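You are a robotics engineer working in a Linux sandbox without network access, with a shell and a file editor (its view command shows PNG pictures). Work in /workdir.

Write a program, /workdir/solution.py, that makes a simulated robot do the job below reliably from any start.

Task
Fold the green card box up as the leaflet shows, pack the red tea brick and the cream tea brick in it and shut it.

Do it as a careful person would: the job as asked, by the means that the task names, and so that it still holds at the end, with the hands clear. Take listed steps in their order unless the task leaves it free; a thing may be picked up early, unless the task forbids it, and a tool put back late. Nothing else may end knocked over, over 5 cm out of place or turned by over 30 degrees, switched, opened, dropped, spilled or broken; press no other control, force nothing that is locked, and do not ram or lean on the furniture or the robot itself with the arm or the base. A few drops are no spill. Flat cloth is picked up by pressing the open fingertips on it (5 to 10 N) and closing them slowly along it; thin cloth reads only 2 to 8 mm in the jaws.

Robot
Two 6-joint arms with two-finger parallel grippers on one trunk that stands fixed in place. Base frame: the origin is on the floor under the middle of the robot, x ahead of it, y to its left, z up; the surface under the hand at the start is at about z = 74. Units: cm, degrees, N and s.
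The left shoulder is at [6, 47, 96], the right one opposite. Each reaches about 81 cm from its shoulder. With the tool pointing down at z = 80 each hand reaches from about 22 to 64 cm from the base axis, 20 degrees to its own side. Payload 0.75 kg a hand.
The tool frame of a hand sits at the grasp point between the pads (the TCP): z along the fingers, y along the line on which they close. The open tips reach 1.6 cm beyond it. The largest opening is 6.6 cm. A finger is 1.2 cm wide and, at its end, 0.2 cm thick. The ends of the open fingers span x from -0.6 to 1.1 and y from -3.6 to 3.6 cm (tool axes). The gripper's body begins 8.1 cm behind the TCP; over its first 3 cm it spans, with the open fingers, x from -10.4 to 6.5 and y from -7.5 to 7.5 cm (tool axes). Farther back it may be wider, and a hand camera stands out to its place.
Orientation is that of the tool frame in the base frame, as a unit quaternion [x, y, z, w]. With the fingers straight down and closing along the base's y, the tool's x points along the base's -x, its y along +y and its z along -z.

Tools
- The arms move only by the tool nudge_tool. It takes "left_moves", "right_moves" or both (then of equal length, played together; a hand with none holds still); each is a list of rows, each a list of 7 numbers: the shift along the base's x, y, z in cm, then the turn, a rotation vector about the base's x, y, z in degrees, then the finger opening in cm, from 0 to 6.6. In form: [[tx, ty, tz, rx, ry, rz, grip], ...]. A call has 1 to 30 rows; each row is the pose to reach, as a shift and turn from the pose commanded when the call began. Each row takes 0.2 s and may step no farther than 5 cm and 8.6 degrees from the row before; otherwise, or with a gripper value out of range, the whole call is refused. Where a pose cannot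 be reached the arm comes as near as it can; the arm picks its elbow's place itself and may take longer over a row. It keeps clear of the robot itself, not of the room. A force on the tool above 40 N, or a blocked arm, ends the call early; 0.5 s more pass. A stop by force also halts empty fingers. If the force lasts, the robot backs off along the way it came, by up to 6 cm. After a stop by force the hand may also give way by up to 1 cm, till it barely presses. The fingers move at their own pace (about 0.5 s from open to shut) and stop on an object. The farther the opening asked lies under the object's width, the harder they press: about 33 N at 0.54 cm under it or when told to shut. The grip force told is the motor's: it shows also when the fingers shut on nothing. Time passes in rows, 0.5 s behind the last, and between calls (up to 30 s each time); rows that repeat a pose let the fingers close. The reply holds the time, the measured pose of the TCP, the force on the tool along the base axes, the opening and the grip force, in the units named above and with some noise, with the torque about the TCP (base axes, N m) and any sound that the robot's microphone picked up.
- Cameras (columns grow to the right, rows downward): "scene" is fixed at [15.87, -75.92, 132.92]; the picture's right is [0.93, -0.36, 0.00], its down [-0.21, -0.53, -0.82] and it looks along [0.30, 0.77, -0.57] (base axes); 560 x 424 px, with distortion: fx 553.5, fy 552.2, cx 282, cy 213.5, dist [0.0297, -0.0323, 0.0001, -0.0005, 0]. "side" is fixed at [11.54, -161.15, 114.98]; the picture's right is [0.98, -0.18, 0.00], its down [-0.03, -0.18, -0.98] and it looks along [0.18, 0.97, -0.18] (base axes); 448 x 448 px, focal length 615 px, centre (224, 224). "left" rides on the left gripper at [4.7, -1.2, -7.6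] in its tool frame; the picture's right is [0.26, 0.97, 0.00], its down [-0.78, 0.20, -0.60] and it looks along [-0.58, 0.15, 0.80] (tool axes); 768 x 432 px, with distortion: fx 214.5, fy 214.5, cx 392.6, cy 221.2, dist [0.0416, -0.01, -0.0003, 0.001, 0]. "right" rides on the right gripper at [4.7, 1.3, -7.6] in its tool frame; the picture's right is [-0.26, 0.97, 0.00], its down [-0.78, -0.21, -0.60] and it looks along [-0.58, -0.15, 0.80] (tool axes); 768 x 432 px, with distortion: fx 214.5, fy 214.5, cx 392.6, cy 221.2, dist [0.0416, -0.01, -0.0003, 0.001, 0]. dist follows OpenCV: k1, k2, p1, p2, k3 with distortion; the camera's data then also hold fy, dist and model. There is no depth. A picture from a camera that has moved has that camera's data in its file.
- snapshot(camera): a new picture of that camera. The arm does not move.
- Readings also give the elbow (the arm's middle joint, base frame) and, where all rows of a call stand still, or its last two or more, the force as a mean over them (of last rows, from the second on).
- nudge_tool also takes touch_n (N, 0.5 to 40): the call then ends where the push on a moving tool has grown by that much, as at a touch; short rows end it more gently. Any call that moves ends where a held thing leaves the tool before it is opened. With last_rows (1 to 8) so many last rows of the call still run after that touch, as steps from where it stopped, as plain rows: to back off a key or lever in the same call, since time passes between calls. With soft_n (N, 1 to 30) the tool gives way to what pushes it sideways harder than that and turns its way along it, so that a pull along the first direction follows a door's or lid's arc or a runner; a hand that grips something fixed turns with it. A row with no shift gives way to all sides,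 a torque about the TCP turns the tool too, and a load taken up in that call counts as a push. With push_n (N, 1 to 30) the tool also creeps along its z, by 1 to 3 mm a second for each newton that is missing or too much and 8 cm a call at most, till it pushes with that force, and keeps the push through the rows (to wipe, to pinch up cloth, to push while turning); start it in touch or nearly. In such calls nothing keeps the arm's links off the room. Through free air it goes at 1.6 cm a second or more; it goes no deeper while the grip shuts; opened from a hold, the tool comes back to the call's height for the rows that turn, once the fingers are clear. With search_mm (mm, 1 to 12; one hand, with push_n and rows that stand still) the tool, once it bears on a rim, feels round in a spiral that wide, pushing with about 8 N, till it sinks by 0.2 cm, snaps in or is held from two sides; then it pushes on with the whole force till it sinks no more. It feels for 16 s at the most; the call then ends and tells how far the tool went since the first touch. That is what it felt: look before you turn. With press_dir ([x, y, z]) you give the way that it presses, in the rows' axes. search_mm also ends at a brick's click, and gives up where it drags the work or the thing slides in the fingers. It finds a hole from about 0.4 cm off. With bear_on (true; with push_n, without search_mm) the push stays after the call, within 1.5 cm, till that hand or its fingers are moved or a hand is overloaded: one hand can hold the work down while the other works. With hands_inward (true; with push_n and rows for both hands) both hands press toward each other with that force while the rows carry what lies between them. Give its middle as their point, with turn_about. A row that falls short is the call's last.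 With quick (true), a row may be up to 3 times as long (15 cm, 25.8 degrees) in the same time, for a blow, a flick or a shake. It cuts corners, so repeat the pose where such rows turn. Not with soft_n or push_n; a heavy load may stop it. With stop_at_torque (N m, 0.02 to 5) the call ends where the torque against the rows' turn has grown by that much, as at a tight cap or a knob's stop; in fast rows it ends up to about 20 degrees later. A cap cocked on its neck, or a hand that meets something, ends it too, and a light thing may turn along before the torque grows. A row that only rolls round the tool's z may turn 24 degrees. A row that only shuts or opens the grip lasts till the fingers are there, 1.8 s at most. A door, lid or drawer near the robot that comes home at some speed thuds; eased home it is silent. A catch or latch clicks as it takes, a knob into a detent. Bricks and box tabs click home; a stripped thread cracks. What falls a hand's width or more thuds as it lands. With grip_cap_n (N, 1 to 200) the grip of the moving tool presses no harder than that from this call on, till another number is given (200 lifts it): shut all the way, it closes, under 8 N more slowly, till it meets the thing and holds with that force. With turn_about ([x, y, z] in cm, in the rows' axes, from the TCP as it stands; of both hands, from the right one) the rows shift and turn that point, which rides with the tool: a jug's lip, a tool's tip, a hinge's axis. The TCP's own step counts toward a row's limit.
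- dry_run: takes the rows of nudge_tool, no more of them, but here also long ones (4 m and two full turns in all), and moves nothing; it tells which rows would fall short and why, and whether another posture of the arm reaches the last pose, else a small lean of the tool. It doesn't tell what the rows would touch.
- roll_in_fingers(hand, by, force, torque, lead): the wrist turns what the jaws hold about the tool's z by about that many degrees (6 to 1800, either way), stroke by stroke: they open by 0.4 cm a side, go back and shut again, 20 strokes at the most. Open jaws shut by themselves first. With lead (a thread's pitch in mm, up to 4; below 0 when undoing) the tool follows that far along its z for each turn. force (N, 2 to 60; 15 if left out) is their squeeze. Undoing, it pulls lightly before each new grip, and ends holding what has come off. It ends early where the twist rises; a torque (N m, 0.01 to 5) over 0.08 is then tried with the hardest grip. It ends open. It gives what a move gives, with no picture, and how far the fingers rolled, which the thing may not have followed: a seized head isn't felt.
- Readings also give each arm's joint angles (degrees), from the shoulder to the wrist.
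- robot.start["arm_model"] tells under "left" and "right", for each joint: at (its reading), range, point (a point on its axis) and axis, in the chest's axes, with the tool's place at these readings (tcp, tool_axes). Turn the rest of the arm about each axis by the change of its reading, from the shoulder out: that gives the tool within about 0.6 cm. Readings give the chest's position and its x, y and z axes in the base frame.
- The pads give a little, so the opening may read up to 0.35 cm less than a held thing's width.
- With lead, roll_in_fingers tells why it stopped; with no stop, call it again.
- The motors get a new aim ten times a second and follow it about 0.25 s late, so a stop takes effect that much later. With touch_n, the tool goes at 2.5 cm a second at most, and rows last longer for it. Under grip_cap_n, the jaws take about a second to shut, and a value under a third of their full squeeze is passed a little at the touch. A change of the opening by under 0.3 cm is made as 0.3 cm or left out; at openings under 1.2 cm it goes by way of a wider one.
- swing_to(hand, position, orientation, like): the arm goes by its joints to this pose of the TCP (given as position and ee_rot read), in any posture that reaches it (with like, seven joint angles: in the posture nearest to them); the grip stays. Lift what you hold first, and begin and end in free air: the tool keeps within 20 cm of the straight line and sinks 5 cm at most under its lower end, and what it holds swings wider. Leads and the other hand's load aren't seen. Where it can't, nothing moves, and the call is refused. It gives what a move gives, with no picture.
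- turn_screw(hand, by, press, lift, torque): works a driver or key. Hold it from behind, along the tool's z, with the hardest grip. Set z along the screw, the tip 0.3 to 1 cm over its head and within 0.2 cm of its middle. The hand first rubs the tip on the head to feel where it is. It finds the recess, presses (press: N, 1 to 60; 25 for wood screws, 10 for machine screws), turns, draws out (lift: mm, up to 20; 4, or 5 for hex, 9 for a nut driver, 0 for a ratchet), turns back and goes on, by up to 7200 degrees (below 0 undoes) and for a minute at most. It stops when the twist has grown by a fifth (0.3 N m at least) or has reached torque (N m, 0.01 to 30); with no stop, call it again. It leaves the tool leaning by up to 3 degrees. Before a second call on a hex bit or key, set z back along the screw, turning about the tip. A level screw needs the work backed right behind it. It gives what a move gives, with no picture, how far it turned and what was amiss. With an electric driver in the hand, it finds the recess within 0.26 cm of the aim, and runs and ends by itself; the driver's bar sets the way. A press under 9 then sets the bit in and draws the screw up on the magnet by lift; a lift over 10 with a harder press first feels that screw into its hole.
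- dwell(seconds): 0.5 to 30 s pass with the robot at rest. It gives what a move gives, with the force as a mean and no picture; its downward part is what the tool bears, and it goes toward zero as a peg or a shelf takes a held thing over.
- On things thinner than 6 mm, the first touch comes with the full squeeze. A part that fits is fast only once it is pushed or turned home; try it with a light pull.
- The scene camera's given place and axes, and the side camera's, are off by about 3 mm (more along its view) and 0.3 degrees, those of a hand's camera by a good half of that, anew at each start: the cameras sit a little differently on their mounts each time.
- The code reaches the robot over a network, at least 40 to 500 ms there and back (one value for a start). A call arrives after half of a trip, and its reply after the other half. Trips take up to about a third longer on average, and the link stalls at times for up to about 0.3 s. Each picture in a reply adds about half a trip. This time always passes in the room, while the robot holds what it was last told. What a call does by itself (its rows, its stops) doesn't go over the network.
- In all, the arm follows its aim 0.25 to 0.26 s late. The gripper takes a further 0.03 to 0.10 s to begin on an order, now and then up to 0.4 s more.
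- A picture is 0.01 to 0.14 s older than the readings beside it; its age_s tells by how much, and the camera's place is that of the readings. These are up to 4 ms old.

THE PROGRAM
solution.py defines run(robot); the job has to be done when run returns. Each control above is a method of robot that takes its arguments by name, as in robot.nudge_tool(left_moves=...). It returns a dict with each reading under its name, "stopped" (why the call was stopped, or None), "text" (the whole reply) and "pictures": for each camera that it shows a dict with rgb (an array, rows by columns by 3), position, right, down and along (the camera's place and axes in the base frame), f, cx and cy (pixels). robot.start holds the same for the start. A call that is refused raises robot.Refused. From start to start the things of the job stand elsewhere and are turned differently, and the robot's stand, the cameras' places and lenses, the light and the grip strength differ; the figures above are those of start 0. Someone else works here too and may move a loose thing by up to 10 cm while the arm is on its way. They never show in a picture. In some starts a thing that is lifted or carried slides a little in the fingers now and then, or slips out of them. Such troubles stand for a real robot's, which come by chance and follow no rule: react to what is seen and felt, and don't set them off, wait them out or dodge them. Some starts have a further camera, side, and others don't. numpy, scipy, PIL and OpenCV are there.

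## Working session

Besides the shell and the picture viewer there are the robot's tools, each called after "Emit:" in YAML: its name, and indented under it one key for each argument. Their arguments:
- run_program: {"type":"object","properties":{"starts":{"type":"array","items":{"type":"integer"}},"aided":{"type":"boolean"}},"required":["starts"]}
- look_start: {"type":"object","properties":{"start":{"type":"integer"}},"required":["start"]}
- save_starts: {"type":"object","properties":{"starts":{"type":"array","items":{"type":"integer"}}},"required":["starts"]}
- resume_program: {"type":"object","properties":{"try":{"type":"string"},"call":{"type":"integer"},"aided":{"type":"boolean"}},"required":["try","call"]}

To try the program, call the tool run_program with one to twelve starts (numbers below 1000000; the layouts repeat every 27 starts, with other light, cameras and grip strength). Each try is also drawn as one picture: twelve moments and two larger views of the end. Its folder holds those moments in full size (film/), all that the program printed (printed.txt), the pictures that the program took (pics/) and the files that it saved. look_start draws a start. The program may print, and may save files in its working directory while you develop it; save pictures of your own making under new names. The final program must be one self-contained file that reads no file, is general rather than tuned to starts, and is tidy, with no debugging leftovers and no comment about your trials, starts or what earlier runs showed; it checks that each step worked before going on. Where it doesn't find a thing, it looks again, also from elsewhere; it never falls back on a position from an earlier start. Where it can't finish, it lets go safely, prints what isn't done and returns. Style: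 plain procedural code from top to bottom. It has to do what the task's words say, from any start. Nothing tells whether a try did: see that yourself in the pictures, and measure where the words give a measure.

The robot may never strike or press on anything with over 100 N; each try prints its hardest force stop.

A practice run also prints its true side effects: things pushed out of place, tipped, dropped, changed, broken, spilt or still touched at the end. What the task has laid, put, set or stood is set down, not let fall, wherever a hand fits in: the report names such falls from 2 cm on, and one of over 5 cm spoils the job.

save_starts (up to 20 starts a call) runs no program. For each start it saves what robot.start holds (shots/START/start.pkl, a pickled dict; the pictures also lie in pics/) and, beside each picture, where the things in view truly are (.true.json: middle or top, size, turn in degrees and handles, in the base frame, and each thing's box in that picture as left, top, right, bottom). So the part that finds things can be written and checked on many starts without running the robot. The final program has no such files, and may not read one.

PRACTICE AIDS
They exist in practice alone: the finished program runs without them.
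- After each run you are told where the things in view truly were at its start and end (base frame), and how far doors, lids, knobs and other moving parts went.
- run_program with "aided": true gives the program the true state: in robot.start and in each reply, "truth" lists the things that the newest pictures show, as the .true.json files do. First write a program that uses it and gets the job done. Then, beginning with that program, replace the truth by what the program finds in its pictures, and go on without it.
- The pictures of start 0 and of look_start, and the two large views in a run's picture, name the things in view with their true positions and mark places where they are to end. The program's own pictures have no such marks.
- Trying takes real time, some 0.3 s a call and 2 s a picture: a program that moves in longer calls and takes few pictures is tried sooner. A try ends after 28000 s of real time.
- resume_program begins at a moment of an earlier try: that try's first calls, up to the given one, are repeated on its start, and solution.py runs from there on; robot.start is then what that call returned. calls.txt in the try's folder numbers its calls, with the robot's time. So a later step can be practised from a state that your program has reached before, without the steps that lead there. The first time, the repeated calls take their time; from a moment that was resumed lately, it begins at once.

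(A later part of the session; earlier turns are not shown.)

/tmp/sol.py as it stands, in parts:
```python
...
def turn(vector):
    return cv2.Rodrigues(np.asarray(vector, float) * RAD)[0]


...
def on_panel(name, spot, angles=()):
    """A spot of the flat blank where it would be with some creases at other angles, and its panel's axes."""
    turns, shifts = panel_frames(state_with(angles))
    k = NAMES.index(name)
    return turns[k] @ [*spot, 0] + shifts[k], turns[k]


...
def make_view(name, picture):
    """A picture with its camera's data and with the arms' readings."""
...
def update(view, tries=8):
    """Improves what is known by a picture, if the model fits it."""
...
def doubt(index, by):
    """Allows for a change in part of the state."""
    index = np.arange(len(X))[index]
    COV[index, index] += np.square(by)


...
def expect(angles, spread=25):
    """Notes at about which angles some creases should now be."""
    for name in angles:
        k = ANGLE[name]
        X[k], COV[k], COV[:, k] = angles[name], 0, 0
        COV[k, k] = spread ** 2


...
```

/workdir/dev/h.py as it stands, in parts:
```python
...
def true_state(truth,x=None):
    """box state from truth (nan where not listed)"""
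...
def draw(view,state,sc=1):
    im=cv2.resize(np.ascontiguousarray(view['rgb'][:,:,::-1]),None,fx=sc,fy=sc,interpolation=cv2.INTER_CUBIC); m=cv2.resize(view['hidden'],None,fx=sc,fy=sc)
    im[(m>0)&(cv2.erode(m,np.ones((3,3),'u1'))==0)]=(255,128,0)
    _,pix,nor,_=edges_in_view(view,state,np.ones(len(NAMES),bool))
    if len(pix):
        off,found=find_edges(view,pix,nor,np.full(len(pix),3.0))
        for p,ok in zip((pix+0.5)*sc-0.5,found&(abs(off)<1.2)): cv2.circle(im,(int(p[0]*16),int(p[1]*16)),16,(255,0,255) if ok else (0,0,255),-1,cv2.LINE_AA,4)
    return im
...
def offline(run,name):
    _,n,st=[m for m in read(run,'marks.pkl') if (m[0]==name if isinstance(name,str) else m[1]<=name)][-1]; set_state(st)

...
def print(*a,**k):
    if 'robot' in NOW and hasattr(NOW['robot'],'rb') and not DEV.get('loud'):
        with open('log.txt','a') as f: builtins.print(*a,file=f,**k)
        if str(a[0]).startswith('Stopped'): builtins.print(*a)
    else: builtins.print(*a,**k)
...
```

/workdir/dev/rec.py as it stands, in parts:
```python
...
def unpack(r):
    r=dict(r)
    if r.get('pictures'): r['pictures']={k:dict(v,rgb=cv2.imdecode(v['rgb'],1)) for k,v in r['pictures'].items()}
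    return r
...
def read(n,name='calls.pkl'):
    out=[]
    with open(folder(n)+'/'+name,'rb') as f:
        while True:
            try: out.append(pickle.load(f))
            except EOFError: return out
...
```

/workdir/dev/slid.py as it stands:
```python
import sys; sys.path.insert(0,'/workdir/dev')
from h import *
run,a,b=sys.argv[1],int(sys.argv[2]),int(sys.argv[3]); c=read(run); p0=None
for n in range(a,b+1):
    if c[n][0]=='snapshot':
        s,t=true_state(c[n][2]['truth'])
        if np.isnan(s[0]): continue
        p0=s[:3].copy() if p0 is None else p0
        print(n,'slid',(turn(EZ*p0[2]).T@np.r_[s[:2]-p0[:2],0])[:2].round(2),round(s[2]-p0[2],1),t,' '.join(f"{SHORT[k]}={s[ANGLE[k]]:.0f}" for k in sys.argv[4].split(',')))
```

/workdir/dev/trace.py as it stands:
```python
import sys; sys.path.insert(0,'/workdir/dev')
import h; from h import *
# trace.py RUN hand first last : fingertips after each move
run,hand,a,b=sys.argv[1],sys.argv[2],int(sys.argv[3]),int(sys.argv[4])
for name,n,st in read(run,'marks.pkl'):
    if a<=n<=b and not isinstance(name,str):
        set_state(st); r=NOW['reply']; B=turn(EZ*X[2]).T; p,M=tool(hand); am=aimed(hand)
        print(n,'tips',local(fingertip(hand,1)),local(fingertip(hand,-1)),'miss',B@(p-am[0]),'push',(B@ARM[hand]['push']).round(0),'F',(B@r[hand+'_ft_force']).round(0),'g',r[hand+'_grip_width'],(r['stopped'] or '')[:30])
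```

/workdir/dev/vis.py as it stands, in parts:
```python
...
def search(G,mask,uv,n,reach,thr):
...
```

Emit:
resume_program:
  try: "078_start46"
  call: 281
  aided: true

```text
start 46: the program ran to its end; ended at 765 s after 128 calls; force stops 0; side effects: brick box is still touched; picture: runs/079_start46/film.png
truly, at the start (base frame, cm): green card box middle [35.7, 18.2, 74.1], turned 71.0 degrees; tea brick middle [53.0, -0.8, 74.8], turned -149.0 degrees; green card box inside top [35.6, 18.3, 74.3], turned 71.0 degrees; tea brick middle [60.3, -17.8, 74.8], turned -140.0 degrees; green card box right back ear middle [30.4, 30.2, 74.1], turned to 0.0 degrees (shut 90.0, open 0.0); green card box right side middle [38.8, 27.4, 74.1], turned to 0.0 degrees (shut 90.0, open 0.0); green card box back wall middle [27.2, 21.1, 74.1], turned to -0.0 degrees (shut 90.0, open 0.0); green card box right lid wing middle [21.8, 32.1, 74.1], turned to 0.0 degrees (shut 90.0, open 0.0); green card box lid middle [19.2, 23.8, 74.1], turned to 0.0 degrees (shut 90.0, open 0.0); green card box right front ear middle [47.5, 24.5, 74.1], turned to -0.0 degrees (shut 90.0, open 0.0); green card box front wall middle [44.2, 15.3, 74.1], turned to -0.0 degrees (shut 90.0, open 0.0); green card box left back ear middle [24.2, 11.9, 74.1], turned to 0.0 degrees (shut 90.0, open 0.0); green card box left side middle [32.6, 9.0, 74.1], turned to 0.0 degrees (shut 90.0, open 0.0); green card box wall top middle [46.5, 14.6, 74.1], turned to -0.0 degrees (shut 90.0, open 0.0); green card box left lid wing middle [16.2, 15.6, 74.1], turned to 0.0 degrees (shut 90.0, open 0.0); green card box inner wall middle [48.7, 13.8, 74.1], turned to 0.0 degrees (shut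 90.0, open 0.0)
truly, at the end (base frame, cm): green card box middle [39.3, 5.7, 74.1], turned 35.0 degrees; tea brick middle [53.1, -12.6, 74.8], turned -143.0 degrees; green card box inside top [39.2, 5.8, 74.3], turned 35.0 degrees; tea brick middle [60.3, -17.8, 74.8], turned -140.0 degrees; green card box right back ear middle [40.2, 14.5, 76.6], turned to 87.4 degrees (shut 90.0, open 0.0); green card box inner wall middle [47.1, -5.6, 74.2], turned to 0.5 degrees (shut 90.0, open 0.0); green card box right side middle [45.9, 10.3, 76.2], turned to 78.6 degrees (shut 90.0, open 0.0); green card box back wall middle [34.2, 13.1, 74.2], turned to 0.0 degrees (shut 90.0, open 0.0); green card box wall top middle [45.7, -3.6, 74.2], turned to 0.3 degrees (shut 90.0, open 0.0); green card box front wall middle [44.4, -1.7, 74.2], turned to 0.1 degrees (shut 90.0, open 0.0); green card box left back ear middle [30.9, 8.0, 76.4], turned to 87.3 degrees (shut 90.0, open 0.0); green card box left front ear middle [38.7, -2.9, 76.5], turned to 86.7 degrees (shut 90.0, open 0.0); green card box right front ear middle [47.7, 3.3, 76.7], turned to 85.6 degrees (shut 90.0, open 0.0); green card box left side middle [32.8, 1.2, 76.2], turned to 83.6 degrees (shut 90.0, open 0.0); green card box lid middle [29.3, 20.0, 74.2], turned to -0.0 degrees (shut 90.0, open 0.0); green card box right lid wing middle [36.4, 25.2, 74.2], turned to 0.1 degrees (shut 90.0, open 0.0)
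truly, parts that move: green card box right back ear turns from 90 (shut) to 0 (open) degrees: 0 at the start, -2.1 to 146.9 on the way, 87.4 at the end; green card box right side turns from 90 (shut) to 0 (open) degrees: 0 at the start, 0 to 135.3 on the way, 78.6 at the end; green card box back wall turns from 90 (shut) to 0 (open) degrees: -0 at the start, -0.4 to 0.5 on the way, 0 at the end; green card box right lid wing turns from 90 (shut) to 0 (open) degrees: 0 at the start, 0 to 0.1 on the way, 0.1 at the end; green card box lid turns from 90 (shut) to 0 (open) degrees: 0 at the start, -0.1 to 0.2 on the way, -0 at the end; green card box right front ear turns from 90 (shut) to 0 (open) degrees: -0 at the start, -2.1 to 143.9 on the way, 85.6 at the end; green card box front wall turns from 90 (shut) to 0 (open) degrees: -0 at the start, -1.5 to 8 on the way, 0.1 at the end; green card box left back ear turns from 90 (shut) to 0 (open) degrees: 0 at the start, -10.7 to 146.6 on the way, 87.3 at the end
(-1, 18) [-0.44 -0.33  0.09  2.03 -2.22  0.93]
F11 lean-15 down6: table 0.19 in 15.49 0.01 card 0.04 | (15.3,-0.3) 0.01/0.07 (15.3,-0.3) 0.11/0.19 (15.3,-0.3) 0.44/0.56 (15.2,-0.2) 0.96/1.06 (15.0,-0.1) 1.68/1.81
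F7 lean-15 down6: table 0.21 in 16.86 -0.03 card 0.08 | (15.1,-0.3) -0.01/0.12 (15.1,-0.3) 0.18/0.32 (15.1,-0.3) 0.59/0.69 (15.0,-0.3) 0.97/1.11 (14.9,-0.3) 1.57/1.71
F11 lean-25 down6: table 0.27 in 15.57 -0.00 card 0.12 | (15.0,-0.1) -0.03/0.16 (15.0,-0.1) 0.16/0.35 (15.0,-0.1) 0.50/0.73 (14.9,-0.1) 1.08/1.28 (14.7,-0.1) 1.79/2.06
F7 lean-25 down6: table 0.26 in 16.89 -0.02 card 0.08 | (14.9,-0.1) 0.08/0.21 (14.9,0.0) 0.29/0.38 (14.8,0.0) 0.54/0.63 (14.8,0.1) 1.19/1.33 (14.7,0.0) 1.69/1.80
F7 lean-32 down6: table 0.31 in 15.94 -0.01 card 0.11 | (14.8,0.1) 0.01/0.11 (14.8,0.1) 0.39/0.49 (14.8,0.1) 0.54/0.63 (14.8,0.0) 1.03/1.11 (14.7,-0.1) 1.63/1.73
F11 lean-32 down6: table 0.32 in 14.83 -0.01 card 0.11 | (14.8,-0.3) 0.09/0.26 (14.8,-0.2) 0.14/0.31 (14.8,-0.2) 0.66/0.81 (14.7,-0.2) 0.96/1.15 (14.6,-0.2) 1.62/1.80
F7 lean-8 down8: table 0.15 in 16.79 -0.01 card 0.09 | (14.8,-0.2) 0.04/0.14 (14.8,-0.2) 0.34/0.43 (14.8,-0.2) 0.67/0.74 (14.7,-0.1) 1.18/1.29 (14.6,-0.1) 1.80/1.88
F14 lean-15 down8: table 0.22 in 14.88 -0.03 card 0.11 | (14.8,-0.3) 0.05/0.25 (14.8,-0.3) 0.24/0.41 (14.8,-0.3) 0.50/0.70 (14.7,-0.3) 1.06/1.40 (14.4,-0.1) 1.96/2.35
```

```bash
cd /workdir; python3 dev/slid.py 78_43 260 286 front,top,inner; python3 dev/trace.py 78_43 right 269 282 | cut -c1-150;  python3 dev/trace.py 78_43 left 265 282 | cut -c1-150 | uniq -f1; n=$(grep 'hem (6' runs/078_start33/log.txt | head -1 | cut -d' ' -f1 | tr -d '#'); echo; python3 dev/slid.py 78_33 $((n-19)) $((n+3)) front,top,inner; python3 dev/trace.py 78_33 right $((n-8)) $n | cut -c1-150
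```

```text
260 slid [0. 0.] 0.0 (0, 74.2) front=27 top=1 inner=1
264 slid [0. 0.] 0.0 (0, 74.2) front=27 top=nan inner=nan
268 slid [-0.    0.01] -0.0 (0, 74.1) front=27 top=1 inner=1
277 slid [-0.02 -0.03] -0.0 (0, 74.1) front=91 top=10 inner=6
279 slid [-0.02 -0.03] -0.0 (0, 74.1) front=92 top=22 inner=9
281 slid [0.01 0.2 ] 0.8 (0, 74.1) front=26 top=35 inner=11
286 slid [0.07 0.24] 0.9 (0, 74.2) front=39 top=19 inner=2
269 tips [15.7  -0.17  5.46] [16.87 -0.17  3.86] miss [ 0.12 -0.16 -0.33] push [0. 0. 0.] F [ 1.  6. -4.] g 1.98 
270 tips [15.69  0.07  5.8 ] [16.85  0.06  4.19] miss [ 0.12  0.06 -0.  ] push [0. 0. 0.] F [ 1.  6. -4.] g 1.98 
271 tips [12.38  0.06  4.52] [13.54  0.06  2.92] miss [-0.1   0.05  0.35] push [0. 0. 0.] F [-0.  1.  2.] g 1.98 
272 tips [12.8   0.03  3.74] [12.92  0.03  3.58] miss [-0.2   0.01  0.29] push [0. 0. 0.] F [-1. -1.  4.] g 0.2 
273 tips [10.7  -0.04  5.78] [10.89 -0.05  5.71] miss [ 0.48 -0.05 -0.38] push [-3.  0. -7.] F [3. 3. 3.] g 0.2 
274 tips [ 9.61 -0.02  6.35] [ 9.8  -0.02  6.31] miss [-0.13 -0.02  0.07] push [ -9.   0. -12.] F [10. -3. 11.] g 0.2 
275 tips [ 7.42 -0.03  7.01] [ 7.62 -0.02  7.02] miss [-1.86 -0.05  0.82] push [-10.  -0. -12.] F [ 5.  0. 15.] g 0.2 
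276 tips [ 5.93 -0.    6.91] [6.12 0.   6.97] miss [-3.16 -0.07  1.47] push [-10.  -0. -10.] F [ 4. -3. 18.] g 0.2 
278 tips [5.24 0.04 6.55] [5.42 0.05 6.65] miss [-4.2  -0.09  3.59] push [-7.  0. -3.] F [  3. -17.  26.] g 0.21 
280 tips [11.55  0.51  4.58] [11.74  0.52  4.52] miss [-0.21  0.48  1.14] push [0. 0. 0.] F [2. 4. 3.] g 0.2 
282 tips [10.54  0.34  4.72] [12.81  0.35  4.  ] miss [-0.17  0.31  0.95] push [0. 0. 0.] F [ 0. -1.  2.] g 2.38 
265 tips [-9.16  1.87  0.78] [-9.16  1.87  0.78] miss [-0.16 -0.11 -0.12] push [0. 0. 0.] F [-3. -1.  1.] g 0.0 
266 tips [-9.28  1.99  0.31] [-9.28  1.99  0.31] miss [-0.27  0.01 -0.1 ] push [  0.   0. -18.] F [ 0. -0. 22.] g 0.0 
267 tips [-9.28  2.    0.31] [-9.28  2.    0.31] miss [-0.28  0.01 -0.1 ] push [  0.   0. -18.] F [ 1.  0. 21.] g 0.0 
269 tips [-9.23  2.09  0.31] [-9.23  2.09  0.31] miss [-0.28  0.   -0.1 ] push [  0.   0. -18.] F [ 0. -0. 20.] g 0.0 
270 tips [-9.23  2.09  0.31] [-9.23  2.09  0.31] miss [-0.28  0.   -0.1 ] push [  0.   0. -18.] F [ 1. -1. 20.] g 0.0 
271 tips [-9.23  2.09  0.31] [-9.23  2.09  0.31] miss [-0.28  0.   -0.1 ] push [  0.   0. -18.] F [ 1. -0. 20.] g 0.0 
272 tips [-9.23  2.09  0.31] [-9.23  2.09  0.31] miss [-0.28  0.   -0.1 ] push [  0.   0. -18.] F [ 1.  0. 21.] g 0.0 
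273 tips [-9.24  2.1   0.31] [-9.24  2.1   0.31] miss [-0.29  0.01 -0.1 ] push [  0.   0. -18.] F [-0.  0. 22.] g 0.0 
274 tips [-9.24  2.1   0.31] [-9.24  2.1   0.31] miss [-0.29  0.01 -0.1 ] push [  0.   0. -18.] F [ 1. -0. 20.] g 0.0 
275 tips [-9.24  2.09  0.31] [-9.24  2.09  0.31] miss [-0.29  0.   -0.1 ] push [  0.   0. -18.] F [ 1. -1. 20.] g 0.0 
276 tips [-9.23  2.1   0.3 ] [-9.23  2.1   0.3 ] miss [-0.28  0.01 -0.11] push [  0.   0. -18.] F [ 2. -1. 20.] g 0.0 
278 tips [-9.24  2.13  0.3 ] [-9.24  2.13  0.3 ] miss [-0.28  0.04 -0.11] push [  0.   0. -18.] F [ 1.  0. 18.] g 0.0 
280 tips [-9.23  2.18  0.34] [-9.23  2.18  0.34] miss [-0.27  0.09 -0.07] push [  0.   0. -18.] F [-0. -0. 21.] g 0.0 
282 tips [-9.23  2.17  0.34] [-9.23  2.17  0.34] miss [-0.28  0.08 -0.07] push [  0.   0. -18.] F [ 0. -1. 21.] g 0.0 

272 slid [0. 0.] 0.0 (0, 74.2) front=27 top=1 inner=1
275 slid [0. 0.] 0.0 (0, 74.2) front=27 top=nan inner=nan
279 slid [0.01 0.  ] 0.1 (0, 74.1) front=27 top=1 inner=1
288 slid [-0.01 -0.09] -0.4 (0, 74.1) front=32 top=68 inner=11
290 slid [-0.01 -0.09] -0.4 (0, 74.1) front=7 top=106 inner=10
292 slid [-0.   -0.09] -0.3 (0, 74.1) front=8 top=61 inner=4
282 tips [12.77  0.06  4.22] [13.96  0.06  2.57] miss [0.28 0.06 0.08] push [0. 0. 0.] F [1. 1. 2.] g 2.03 
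283 tips [13.26  0.08  3.43] [13.37  0.08  3.28] miss [0.23 0.07 0.04] push [0. 0. 0.] F [ 1. -1.  2.] g 0.19 
284 tips [11.01 -0.06  5.82] [11.19 -0.06  5.75] miss [ 0.78 -0.06 -0.34] push [-3.  0. -7.] F [ 4. -0.  3.] g 0.19 
285 tips [10.28 -0.03  6.08] [10.45 -0.03  6.05] miss [ 0.52 -0.03 -0.2 ] push [ -9.  -0. -12.] F [10. -2.  9.] g 0.17 
286 tips [ 9.58 -0.04  6.12] [ 9.77 -0.04  6.13] miss [ 0.27 -0.04 -0.06] push [-10.  -0. -12.] F [ 9. -3. 10.] g 0.19 
287 tips [ 9.18 -0.06  5.24] [ 9.36 -0.06  5.3 ] miss [ 0.03 -0.07 -0.2 ] push [-10.  -0. -10.] F [ 8. -0.  8.] g 0.19 
289 tips [ 9.14 -0.08  3.25] [ 9.3  -0.08  3.35] miss [-0.36 -0.08  0.29] push [-7.  0. -3.] F [ 8. -7.  7.] g 0.19 
```

```bash
cd /workdir
sed -n '/pack the red/,$p' runs/078_start39/log.txt | cut -c1-150 | head -24; echo; sed -n '/shut the lid/,$p' runs/078_start30/log.txt | cut -c1-130 | head -50
```

```text
== mark pack the red brick call 766
#769 brick red 0.81 [ 34.7  40.  161. ] d(-0.0,-0.1,0)
#771 l 140/180 back=46[52]
carry red [ 34.7  40.  161. ] -> [39.44  9.96 19.78] left (1, 0, 0) 1.5
#773 brick red 0.86 [ 34.7  40.1 161. ] d(-0.0,-0.0,0)
grasp 4.32
#788 brick red 0.84 [39.3 10.1 19. ] d(-0.1,-0.0,0)
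#790 l MISS 5/70 d(1.7,16.8,-17.3) back=40[52]
#792 l MISS 16/56
#795 l MISS 0/112 d(1.8,17.7,-21.3)
#798 l MISS 6/61 d(1.3,17.2,-27.7)
#801 l MISS 0/47
Stopped: the box is not to be seen. Not done: pack the red brick, pack the cream brick, shut the lid.

== mark shut the lid call 687
slide [ 43.88   5.25 -54.72] -> [ 44.   7. -70.] left side- (-1, 0)
#690 l 137/194 unmet s+,be+
#692 l 148/205 unmet s+
#700 l 139/193 unmet s+,be+ at(43.9,6.8,-70)
#702 l 109/164 unmet s+
#705 r 52/87 unmet s+
#711 l MISS 58/106
#713 l 111/156 unmet s+
#717 back up is 90/5/67
stop gave [8.7  0.19 0.15] [8.71 0.24 0.17]
#725 beside is 91/57/67
#732 pushed [ 5.25 -0.53  6.77] is 91/44/98
#738 down [ 4.99 -0.86  4.83] is 91/46/104
#740 off is 90/56/66
#741 r MISS 34/113 unk lid,flap d(-0.1,1.9,1.4) back=90 lid=56[80] flap=66[82] be+=148[86] be-=90[86]
JAM 741 the lid does not stay shut the flap has not gone in
#747 l 184/204 unk flap d(0.6,-0.3,-0.1) at(45.6,1.8,-70) back=50 lid=31 flap=65[75] be+=90[86]
#749 l 121/162 flap=65[71]
#752 r 91/116
#758 l MISS 0/15
#760 l 179/273 unmet s+ lid=31[34] flap=65[68] w+=89
#764 back up is 90/40/nan
stop gave [9.6  0.28 0.23] [8.96 0.13 0.21]
#771 beside is 91/56/65
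#778 pushed [ 5.37 -0.27  7.39] is 90/42/99
#784 down [ 4.98 -0.61  5.6 ] is 91/40/89
#786 off is 91/48/67
#787 r MISS 13/108 unk lid,flap d(-0.2,2.4,1.5) back=91[88] lid=49[80] flap=67[82] be+=144[88]
JAM 787 the lid does not stay shut the flap has not gone in
#793 l 123/187 unk flap d(0.4,-0.6,-0.0) at(47.0,-3.2,-71) back=50 lid=31[39] be+=90
#795 l MISS 64/152 unk flap
#798 l MISS 55/177 unk flap
#801 l 140/251 unmet s+,w+,s- unk flap
#804 l 69/111 unmet flap,s+ unk flap d(0.0,1.6,0.0) at(46.7,-1.0,-71) back=50[56] lid=31 w+=87[80]
slide [ 46.72  -1.02 -70.75] -> [ 44.   7. -70.] left side- (1, 10)
#806 l 63/110 unmet s+ unk flap back=44[56] flap=70[83]
#808 l 184/274 unmet front,top,s+ unk flap d(-0.2,2.3,-0.2) at(46.5,-0.3,-71) lid=30
#810 l MISS 52/250 unk flap
#813 l MISS 157/494 unk flap
#816 l MISS 66/210 unk flap
#819 l MISS 120/361 unk flap
#829 l MISS 50/91 unk flap d(-0.0,2.7,-0.7) at(44.0,7.0,-70) back=25[53] lid=38[30]
#831 l MISS 50/153 unk flap
#833 l MISS 98/250 unk flap
#836 l MISS 77/381 unk flap
#839 l MISS 40/202 unk flap
#842 l MISS 110/328 unk flap
Stopped: the box is not to be seen. Not done: shut the lid.
```

```bash
cd /workdir; sed -n '/shut the lid/,$p' runs/078_start28/log.txt | cut -c1-130 | head -32; for s in 33 44 52; do echo $s; sed -n '/shut the lid/,$p' runs/078_start$s/log.txt | grep -v '^#[0-9]* [lr] ' | cut -c1-100 | sed 's/^#[0-9]* //' | tr '\n' ';' | cut -c1-900; echo; done
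```

```text
== mark shut the lid call 693
slide [ 44.33   4.55 -54.64] -> [ 44.   7. -70.] left side- (-1, 0)
#696 l 171/195 be-=85
#703 l 174/193 at(44.0,6.9,-70)
#706 r 79/89 d(0.4,0.1,-0.5)
#712 l 49/76 unmet flap
#714 l 120/158 unk flap
#716 l 138/157 unk flap
#719 l 162/220 unk flap
#722 l 134/157 unk flap
#725 l 109/133 unk flap
#729 back up is 91/12/62
stop gave [9.56 0.58 0.33] [8.87 0.24 0.32]
#734 beside is 91/59/62
#741 pushed [ 5.42 -0.44  6.71] is 91/42/90
#747 down [ 5.26 -0.86  4.65] is 91/46/101
#749 off is 88/59/57
#750 r MISS 10/62 unk lid,flap d(-0.5,2.5,-0.5) back=88 lid=59[80] flap=57[82] be-=89[84]
JAM 750 the lid does not stay shut the flap has not gone in
#756 l 198/207 unk flap d(0.2,-0.1,-0.5) at(46.0,2.1,-70) back=50 lid=30 flap=56[72]
#758 l 143/168 unmet flap unk flap flap=56[69]
#761 l 165/207 flap=56
#764 r 109/128
#770 l MISS 0/15
#772 l 209/278
#776 back up is 90/48/nan
stop gave [9.16 0.39 0.37] [9.17 0.4  0.37]
#782 beside is 91/76/56
#789 pushed [5.87 0.07 7.08] is 85/78/71
#795 down [6.06 0.3  6.31] is 85/80/79
#797 off is 87/86/51
#798 r 82/109 unk lid,flap back=87 lid=86[80] flap=51[82]
33
== mark shut the lid call 587;slide [ 44.34   4.41 -59.36] -> [ 44.   7. -70.] left side- (-1, 0);back up is 91/13/62;stop gave [8.1  0.22 0.15] [8.12 0.24 0.15];beside is 91/68/62;pushed [ 5.66 -0.38  6.73] is 90/63/121;down [ 5.46 -0.63  4.82] is 91/68/124;off is 86/82/90;pressed is 91/92/88;see_lid [(146, array([86., 94.])), (163, array([86., 90.])), (-39, array([55., 56.]))];

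44
== mark shut the lid call 704;slide [ 44.48   4.7  -48.84] -> [ 44.   7. -70.] left side- (-1, 0);back up is 88/12/61;stop gave [9.66 0.7  0.31] [9.06 0.34 0.3 ];beside is 91/52/61;pushed [ 5.2  -0.65  6.89] is 91/40/75;down [ 5.15 -0.96  4.86] is 91/42/96;off is 88/56/56;JAM 748 the lid does not stay shut the flap has not gone in;back up is 91/47/nan;stop gave [9.19 0.21 0.33] [9.19 0.22 0.33];beside is 91/73/54;pushed [ 5.76 -0.05  7.04] is 85/77/90;down [ 5.6  -0.64  4.87] is 85/81/116;off is 86/84/90;pressed is 91/92/88;see_lid [(150, array([86., 94.])), (146, array([86., 86.])), (-8, array([69., 56.]))];

52
== mark shut the lid call 741;slide [ 44.22   4.59 -49.58] -> [ 44.   9. -75.] left side- (-1, 0);back up is 91/6/59;stop gave [8.93 0.52 0.28] [8.82 0.43 0.28];beside is 91/55/59;pushed [ 5.31 -0.55  6.98] is 91/39/79;down [ 4.87 -1.09  5.2 ] is 90/44/55;off is 91/49/45;JAM 785 the lid does not stay shut the flap has not gone in;back up is 90/48/nan;stop gave [8.73 0.41 0.29] [8.73 0.42 0.29];beside is 91/70/45;pushed [ 5.96 -0.34  6.79] is 85/74/94;down [ 5.71 -0.79  4.88] is 85/81/116;off is 86/83/90;pressed is 89/94/86;see_lid [(149, array([86., 94.])), (142, array([86., 85.])), (6, array([52., 53.]))];
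```

```bash
cd /workdir
cat > /tmp/t1.py <<'E'
import sys,re,glob; sys.path.insert(0,'/workdir/dev')
import h; from h import *
ims=[]
for f in sorted(glob.glob('/workdir/runs/07[48]_start*/log.txt')):
  run=re.search(r'0(\d+)_start(\d+)',f); run=f'{run[1]}_{run[2]}'; c=None
  for n in map(int,re.findall(r'#(\d+) beside',open(f).read())):
    c=c or read(run); offline(run,n); rep=unpack(c[n][2]); t=true_state(rep['truth'])[0]
    view=make_view('right',rep['pictures']['right']); x0=X[:3].copy(); f0=X[ANGLE['flap']]
    expect({'back':89},2); expect({'lid':66},10); expect({'flap':60},5.5); doubt(slice(0,3),(0.7,0.7,1.5))
    t0=time.time(); ok=update(view); m,s=NOW['fit']; B=turn(EZ*X[2]).T
    e=on_panel('flap',(-27,0))[0]; e2=on_panel('flap',(-27,0),{k:t[ANGLE[k]] for k in ('back','lid','flap')})[0]
    print(run,n,ok,m.sum(),s.sum(),'moved',(B@np.r_[X[:2]-x0[:2],0])[:2].round(1),*[f'{k}={X[ANGLE[k]]:.0f}/{t[ANGLE[k]]:.0f}' for k in ('back','lid','flap')],f'edge h {e[2]-74:.1f}/{e2[2]-74:.1f}')
    if abs(e[2]-e2[2])>1 and len(ims)<4: ims.append(draw(view,X)[::-1,::-1][130:])
while len(ims)<4: ims.append(ims[0]*0)
cv2.imwrite('/workdir/v.png',np.vstack([np.hstack(ims[:2]),np.hstack(ims[2:])]))
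E
python3 /tmp/t1.py;  sed -n '/fold the ears/,/fold the wings/p' runs/078_start30/log.txt | grep -v "hem\|slide" | cut -c1-100 | sed 's/^#//' | grep "=\|roll\|squ\|stroke\|raised" | tail -28
```

```text
74_27 602 True 67 90 moved [1.3 0.1] back=90/91 lid=56/56 flap=60/63 edge h 10.0/9.8
74_27 643 True 78 85 moved [0.2 0.1] back=91/91 lid=64/64 flap=59/61 edge h 7.9/7.8
74_27 690 True 68 91 moved [1.2 0.7] back=88/82 lid=57/66 flap=59/44 edge h 10.3/10.5
74_27 737 True 92 130 moved [0.8 0.2] back=89/86 lid=70/74 flap=57/47 edge h 6.8/7.1
74_44 601 True 73 84 moved [-0.2  0.1] back=89/89 lid=71/72 flap=60/61 edge h 6.5/6.4
74_51 619 True 74 89 moved [1.3 0.1] back=91/91 lid=56/56 flap=61/62 edge h 9.8/9.8
74_51 673 True 73 87 moved [-0.1 -0.2] back=89/87 lid=73/76 flap=58/56 edge h 6.1/6.0
78_28 734 True 61 83 moved [ 1.3 -0. ] back=89/91 lid=60/59 flap=59/62 edge h 9.4/9.1
78_28 782 True 105 130 moved [-0.3 -0. ] back=90/91 lid=76/76 flap=59/56 edge h 4.9/5.2
78_28 841 True 103 133 moved [-0.1 -0.1] back=89/86 lid=78/81 flap=60/51 edge h 5.0/5.2
78_28 900 True 133 178 moved [ 0.9 -0.1] back=90/87 lid=74/78 flap=54/51 edge h 5.9/5.9
78_30 725 True 59 80 moved [1.2 0. ] back=90/91 lid=58/57 flap=61/67 edge h 9.4/9.2
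78_30 771 True 95 129 moved [ 1.4 -0.1] back=89/91 lid=59/56 flap=60/65 edge h 9.6/9.5
78_33 614 True 68 78 moved [0.6 0. ] back=90/91 lid=68/68 flap=60/62 edge h 7.0/6.9
78_44 732 True 64 96 moved [ 1.6 -0. ] back=88/91 lid=55/52 flap=60/61 edge h 10.7/10.8
78_44 783 True 110 156 moved [-0. -0.] back=90/91 lid=74/73 flap=58/54 edge h 5.8/6.0
78_52 769 True 108 121 moved [1.1 0.1] back=89/91 lid=57/55 flap=60/59 edge h 10.0/10.2
78_52 815 True 98 134 moved [-0. -0.] back=89/91 lid=71/70 flap=60/45 edge h 6.5/7.0
== mark fold the ears in call 156
158 l 134/179 unmet s+,be+ d(0.7,-0.0,-0.3) s-=81
160 l 138/157 s+=55
194 l 93/117 fe+=85[82]
215 l 82/110 be+=87
233 l 119/125 be-=88[90]
266 r 176/213 fe-=86[84]
== mark make the front wall call 266
297 r 122/126 front=29
322 r 141/147 unk top d(0.6,-0.1,-0.3) front=12 top=56[53] inner=1[6]
336 raised is 79/53/1
340 roll 95 tip [ 3.54 -0.28  3.87] is 87/96/7
346 roll 130 tip [ 3.78 -0.42  2.05] is 89/98/35
349 roll 172 tip [ 5.19 -0.35  1.35] is 88/98/59
352 squeeze 16 g 1.77 clicks 0 is 88/86/78 tilt 4
355 stroke g 2.18 clicks 0 is 91/71/100
361 r 57/82 unmet be+ front=89 top=81 inner=98 s+=48[89] fe+=124[90] s-=89 fe-=90
== mark fold the wings and the flap call 363Traceback (most recent call last):
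  File "/tmp/t1.py", line 14, in <module>
    while len(ims)<4: ims.append(ims[0]*0)
                                 ~~~^^^
IndexError: list index out of range
```

View /workdir/v.png

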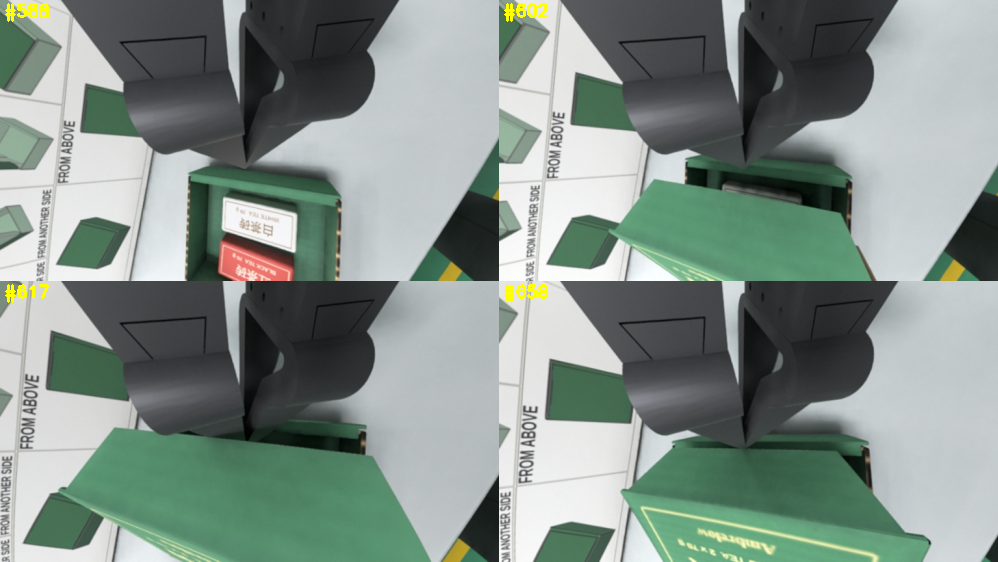

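```bash
cd /workdir; sed -n '/fold the sides/,/fold the ears/p' runs/078_start30/log.txt | cut -c1-135 | tail -17; grep -h "bend " runs/078_start*/log.txt | awk '{print $3,$5,$NF}' | tr '\n' ';'
```

```text
#86 r 167/174 s-=58
#91 bend side- rest 58 g 2.21 f 3.6 tips [ 0.19 -4.4   0.49] [ 0.19 -6.25  1.69] want 150 is 137
#96 r 184/195 at(46.0,-1.2,-112) s-=82
#98 r 368/432
slide [  45.95   -1.27 -112.44] -> [ 40.  13. -50.] left side- (-1, 0)
#101 l 207/236 d(0.9,-0.1,-0.4)
#110 l 185/217 d(0.7,-0.1,-0.5) at(39.6,13.0,-50)
#112 l 107/144
#124 prise side+ rest 0 a 1.2 lean -3.0 span 5.35 got (5.12, -0.27)->3.87 f 7.2 is 44
#128 l 130/165 unmet front s+=21
#137 prise side+ rest 20 a 1.9 lean -1.4 span 5.80 got (5.51, -0.16)->3.35 f 10.1 is 68
#141 l 86/116 unmet front d(0.6,0.1,-0.3) at(38.4,12.2,-50) s+=35
#147 bend side+ rest 36 g 1.38 f 0.0 tips [-0.39  6.08  0.28] [-0.4   7.25  1.01] want 150 is 101
#152 l 87/131 d(2.7,1.9,0.2) s+=55[96]
#154 l 108/190 unmet s-
#156 l 132/232 d(0.8,0.1,0.5) at(36.9,10.8,-50) s-=81[75]
== mark fold the ears in call 156
side+ 51 136;side- 37 112;side- 64 139;wing+ 36 66;wing+ 38 58;wing+ 40 135;wing+ 83 156;wing- 65 159;side- 58 137;side+ 36 101;wing+ 63 160;wing- 66 158;side+ 56 136;side- 54 136;wing+ 61 157;wing- 59 151;wing- 91 160;side+ 55 136;side- 37 74;side- 39 105;side- 59 138;wing+ 45 155;wing- 62 156;side+ 55 138;side- 55 138;side+ 50 135;side- 54 137;wing+ 62 154;wing- 64 152;wing- 90 161;side+ 56 135;side- 38 100;side- 57 140;side+ 57 134;side- 58 135;wing+ 60 123;wing+ 73 122;wing+ 74 145;wing- 64 157;
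```

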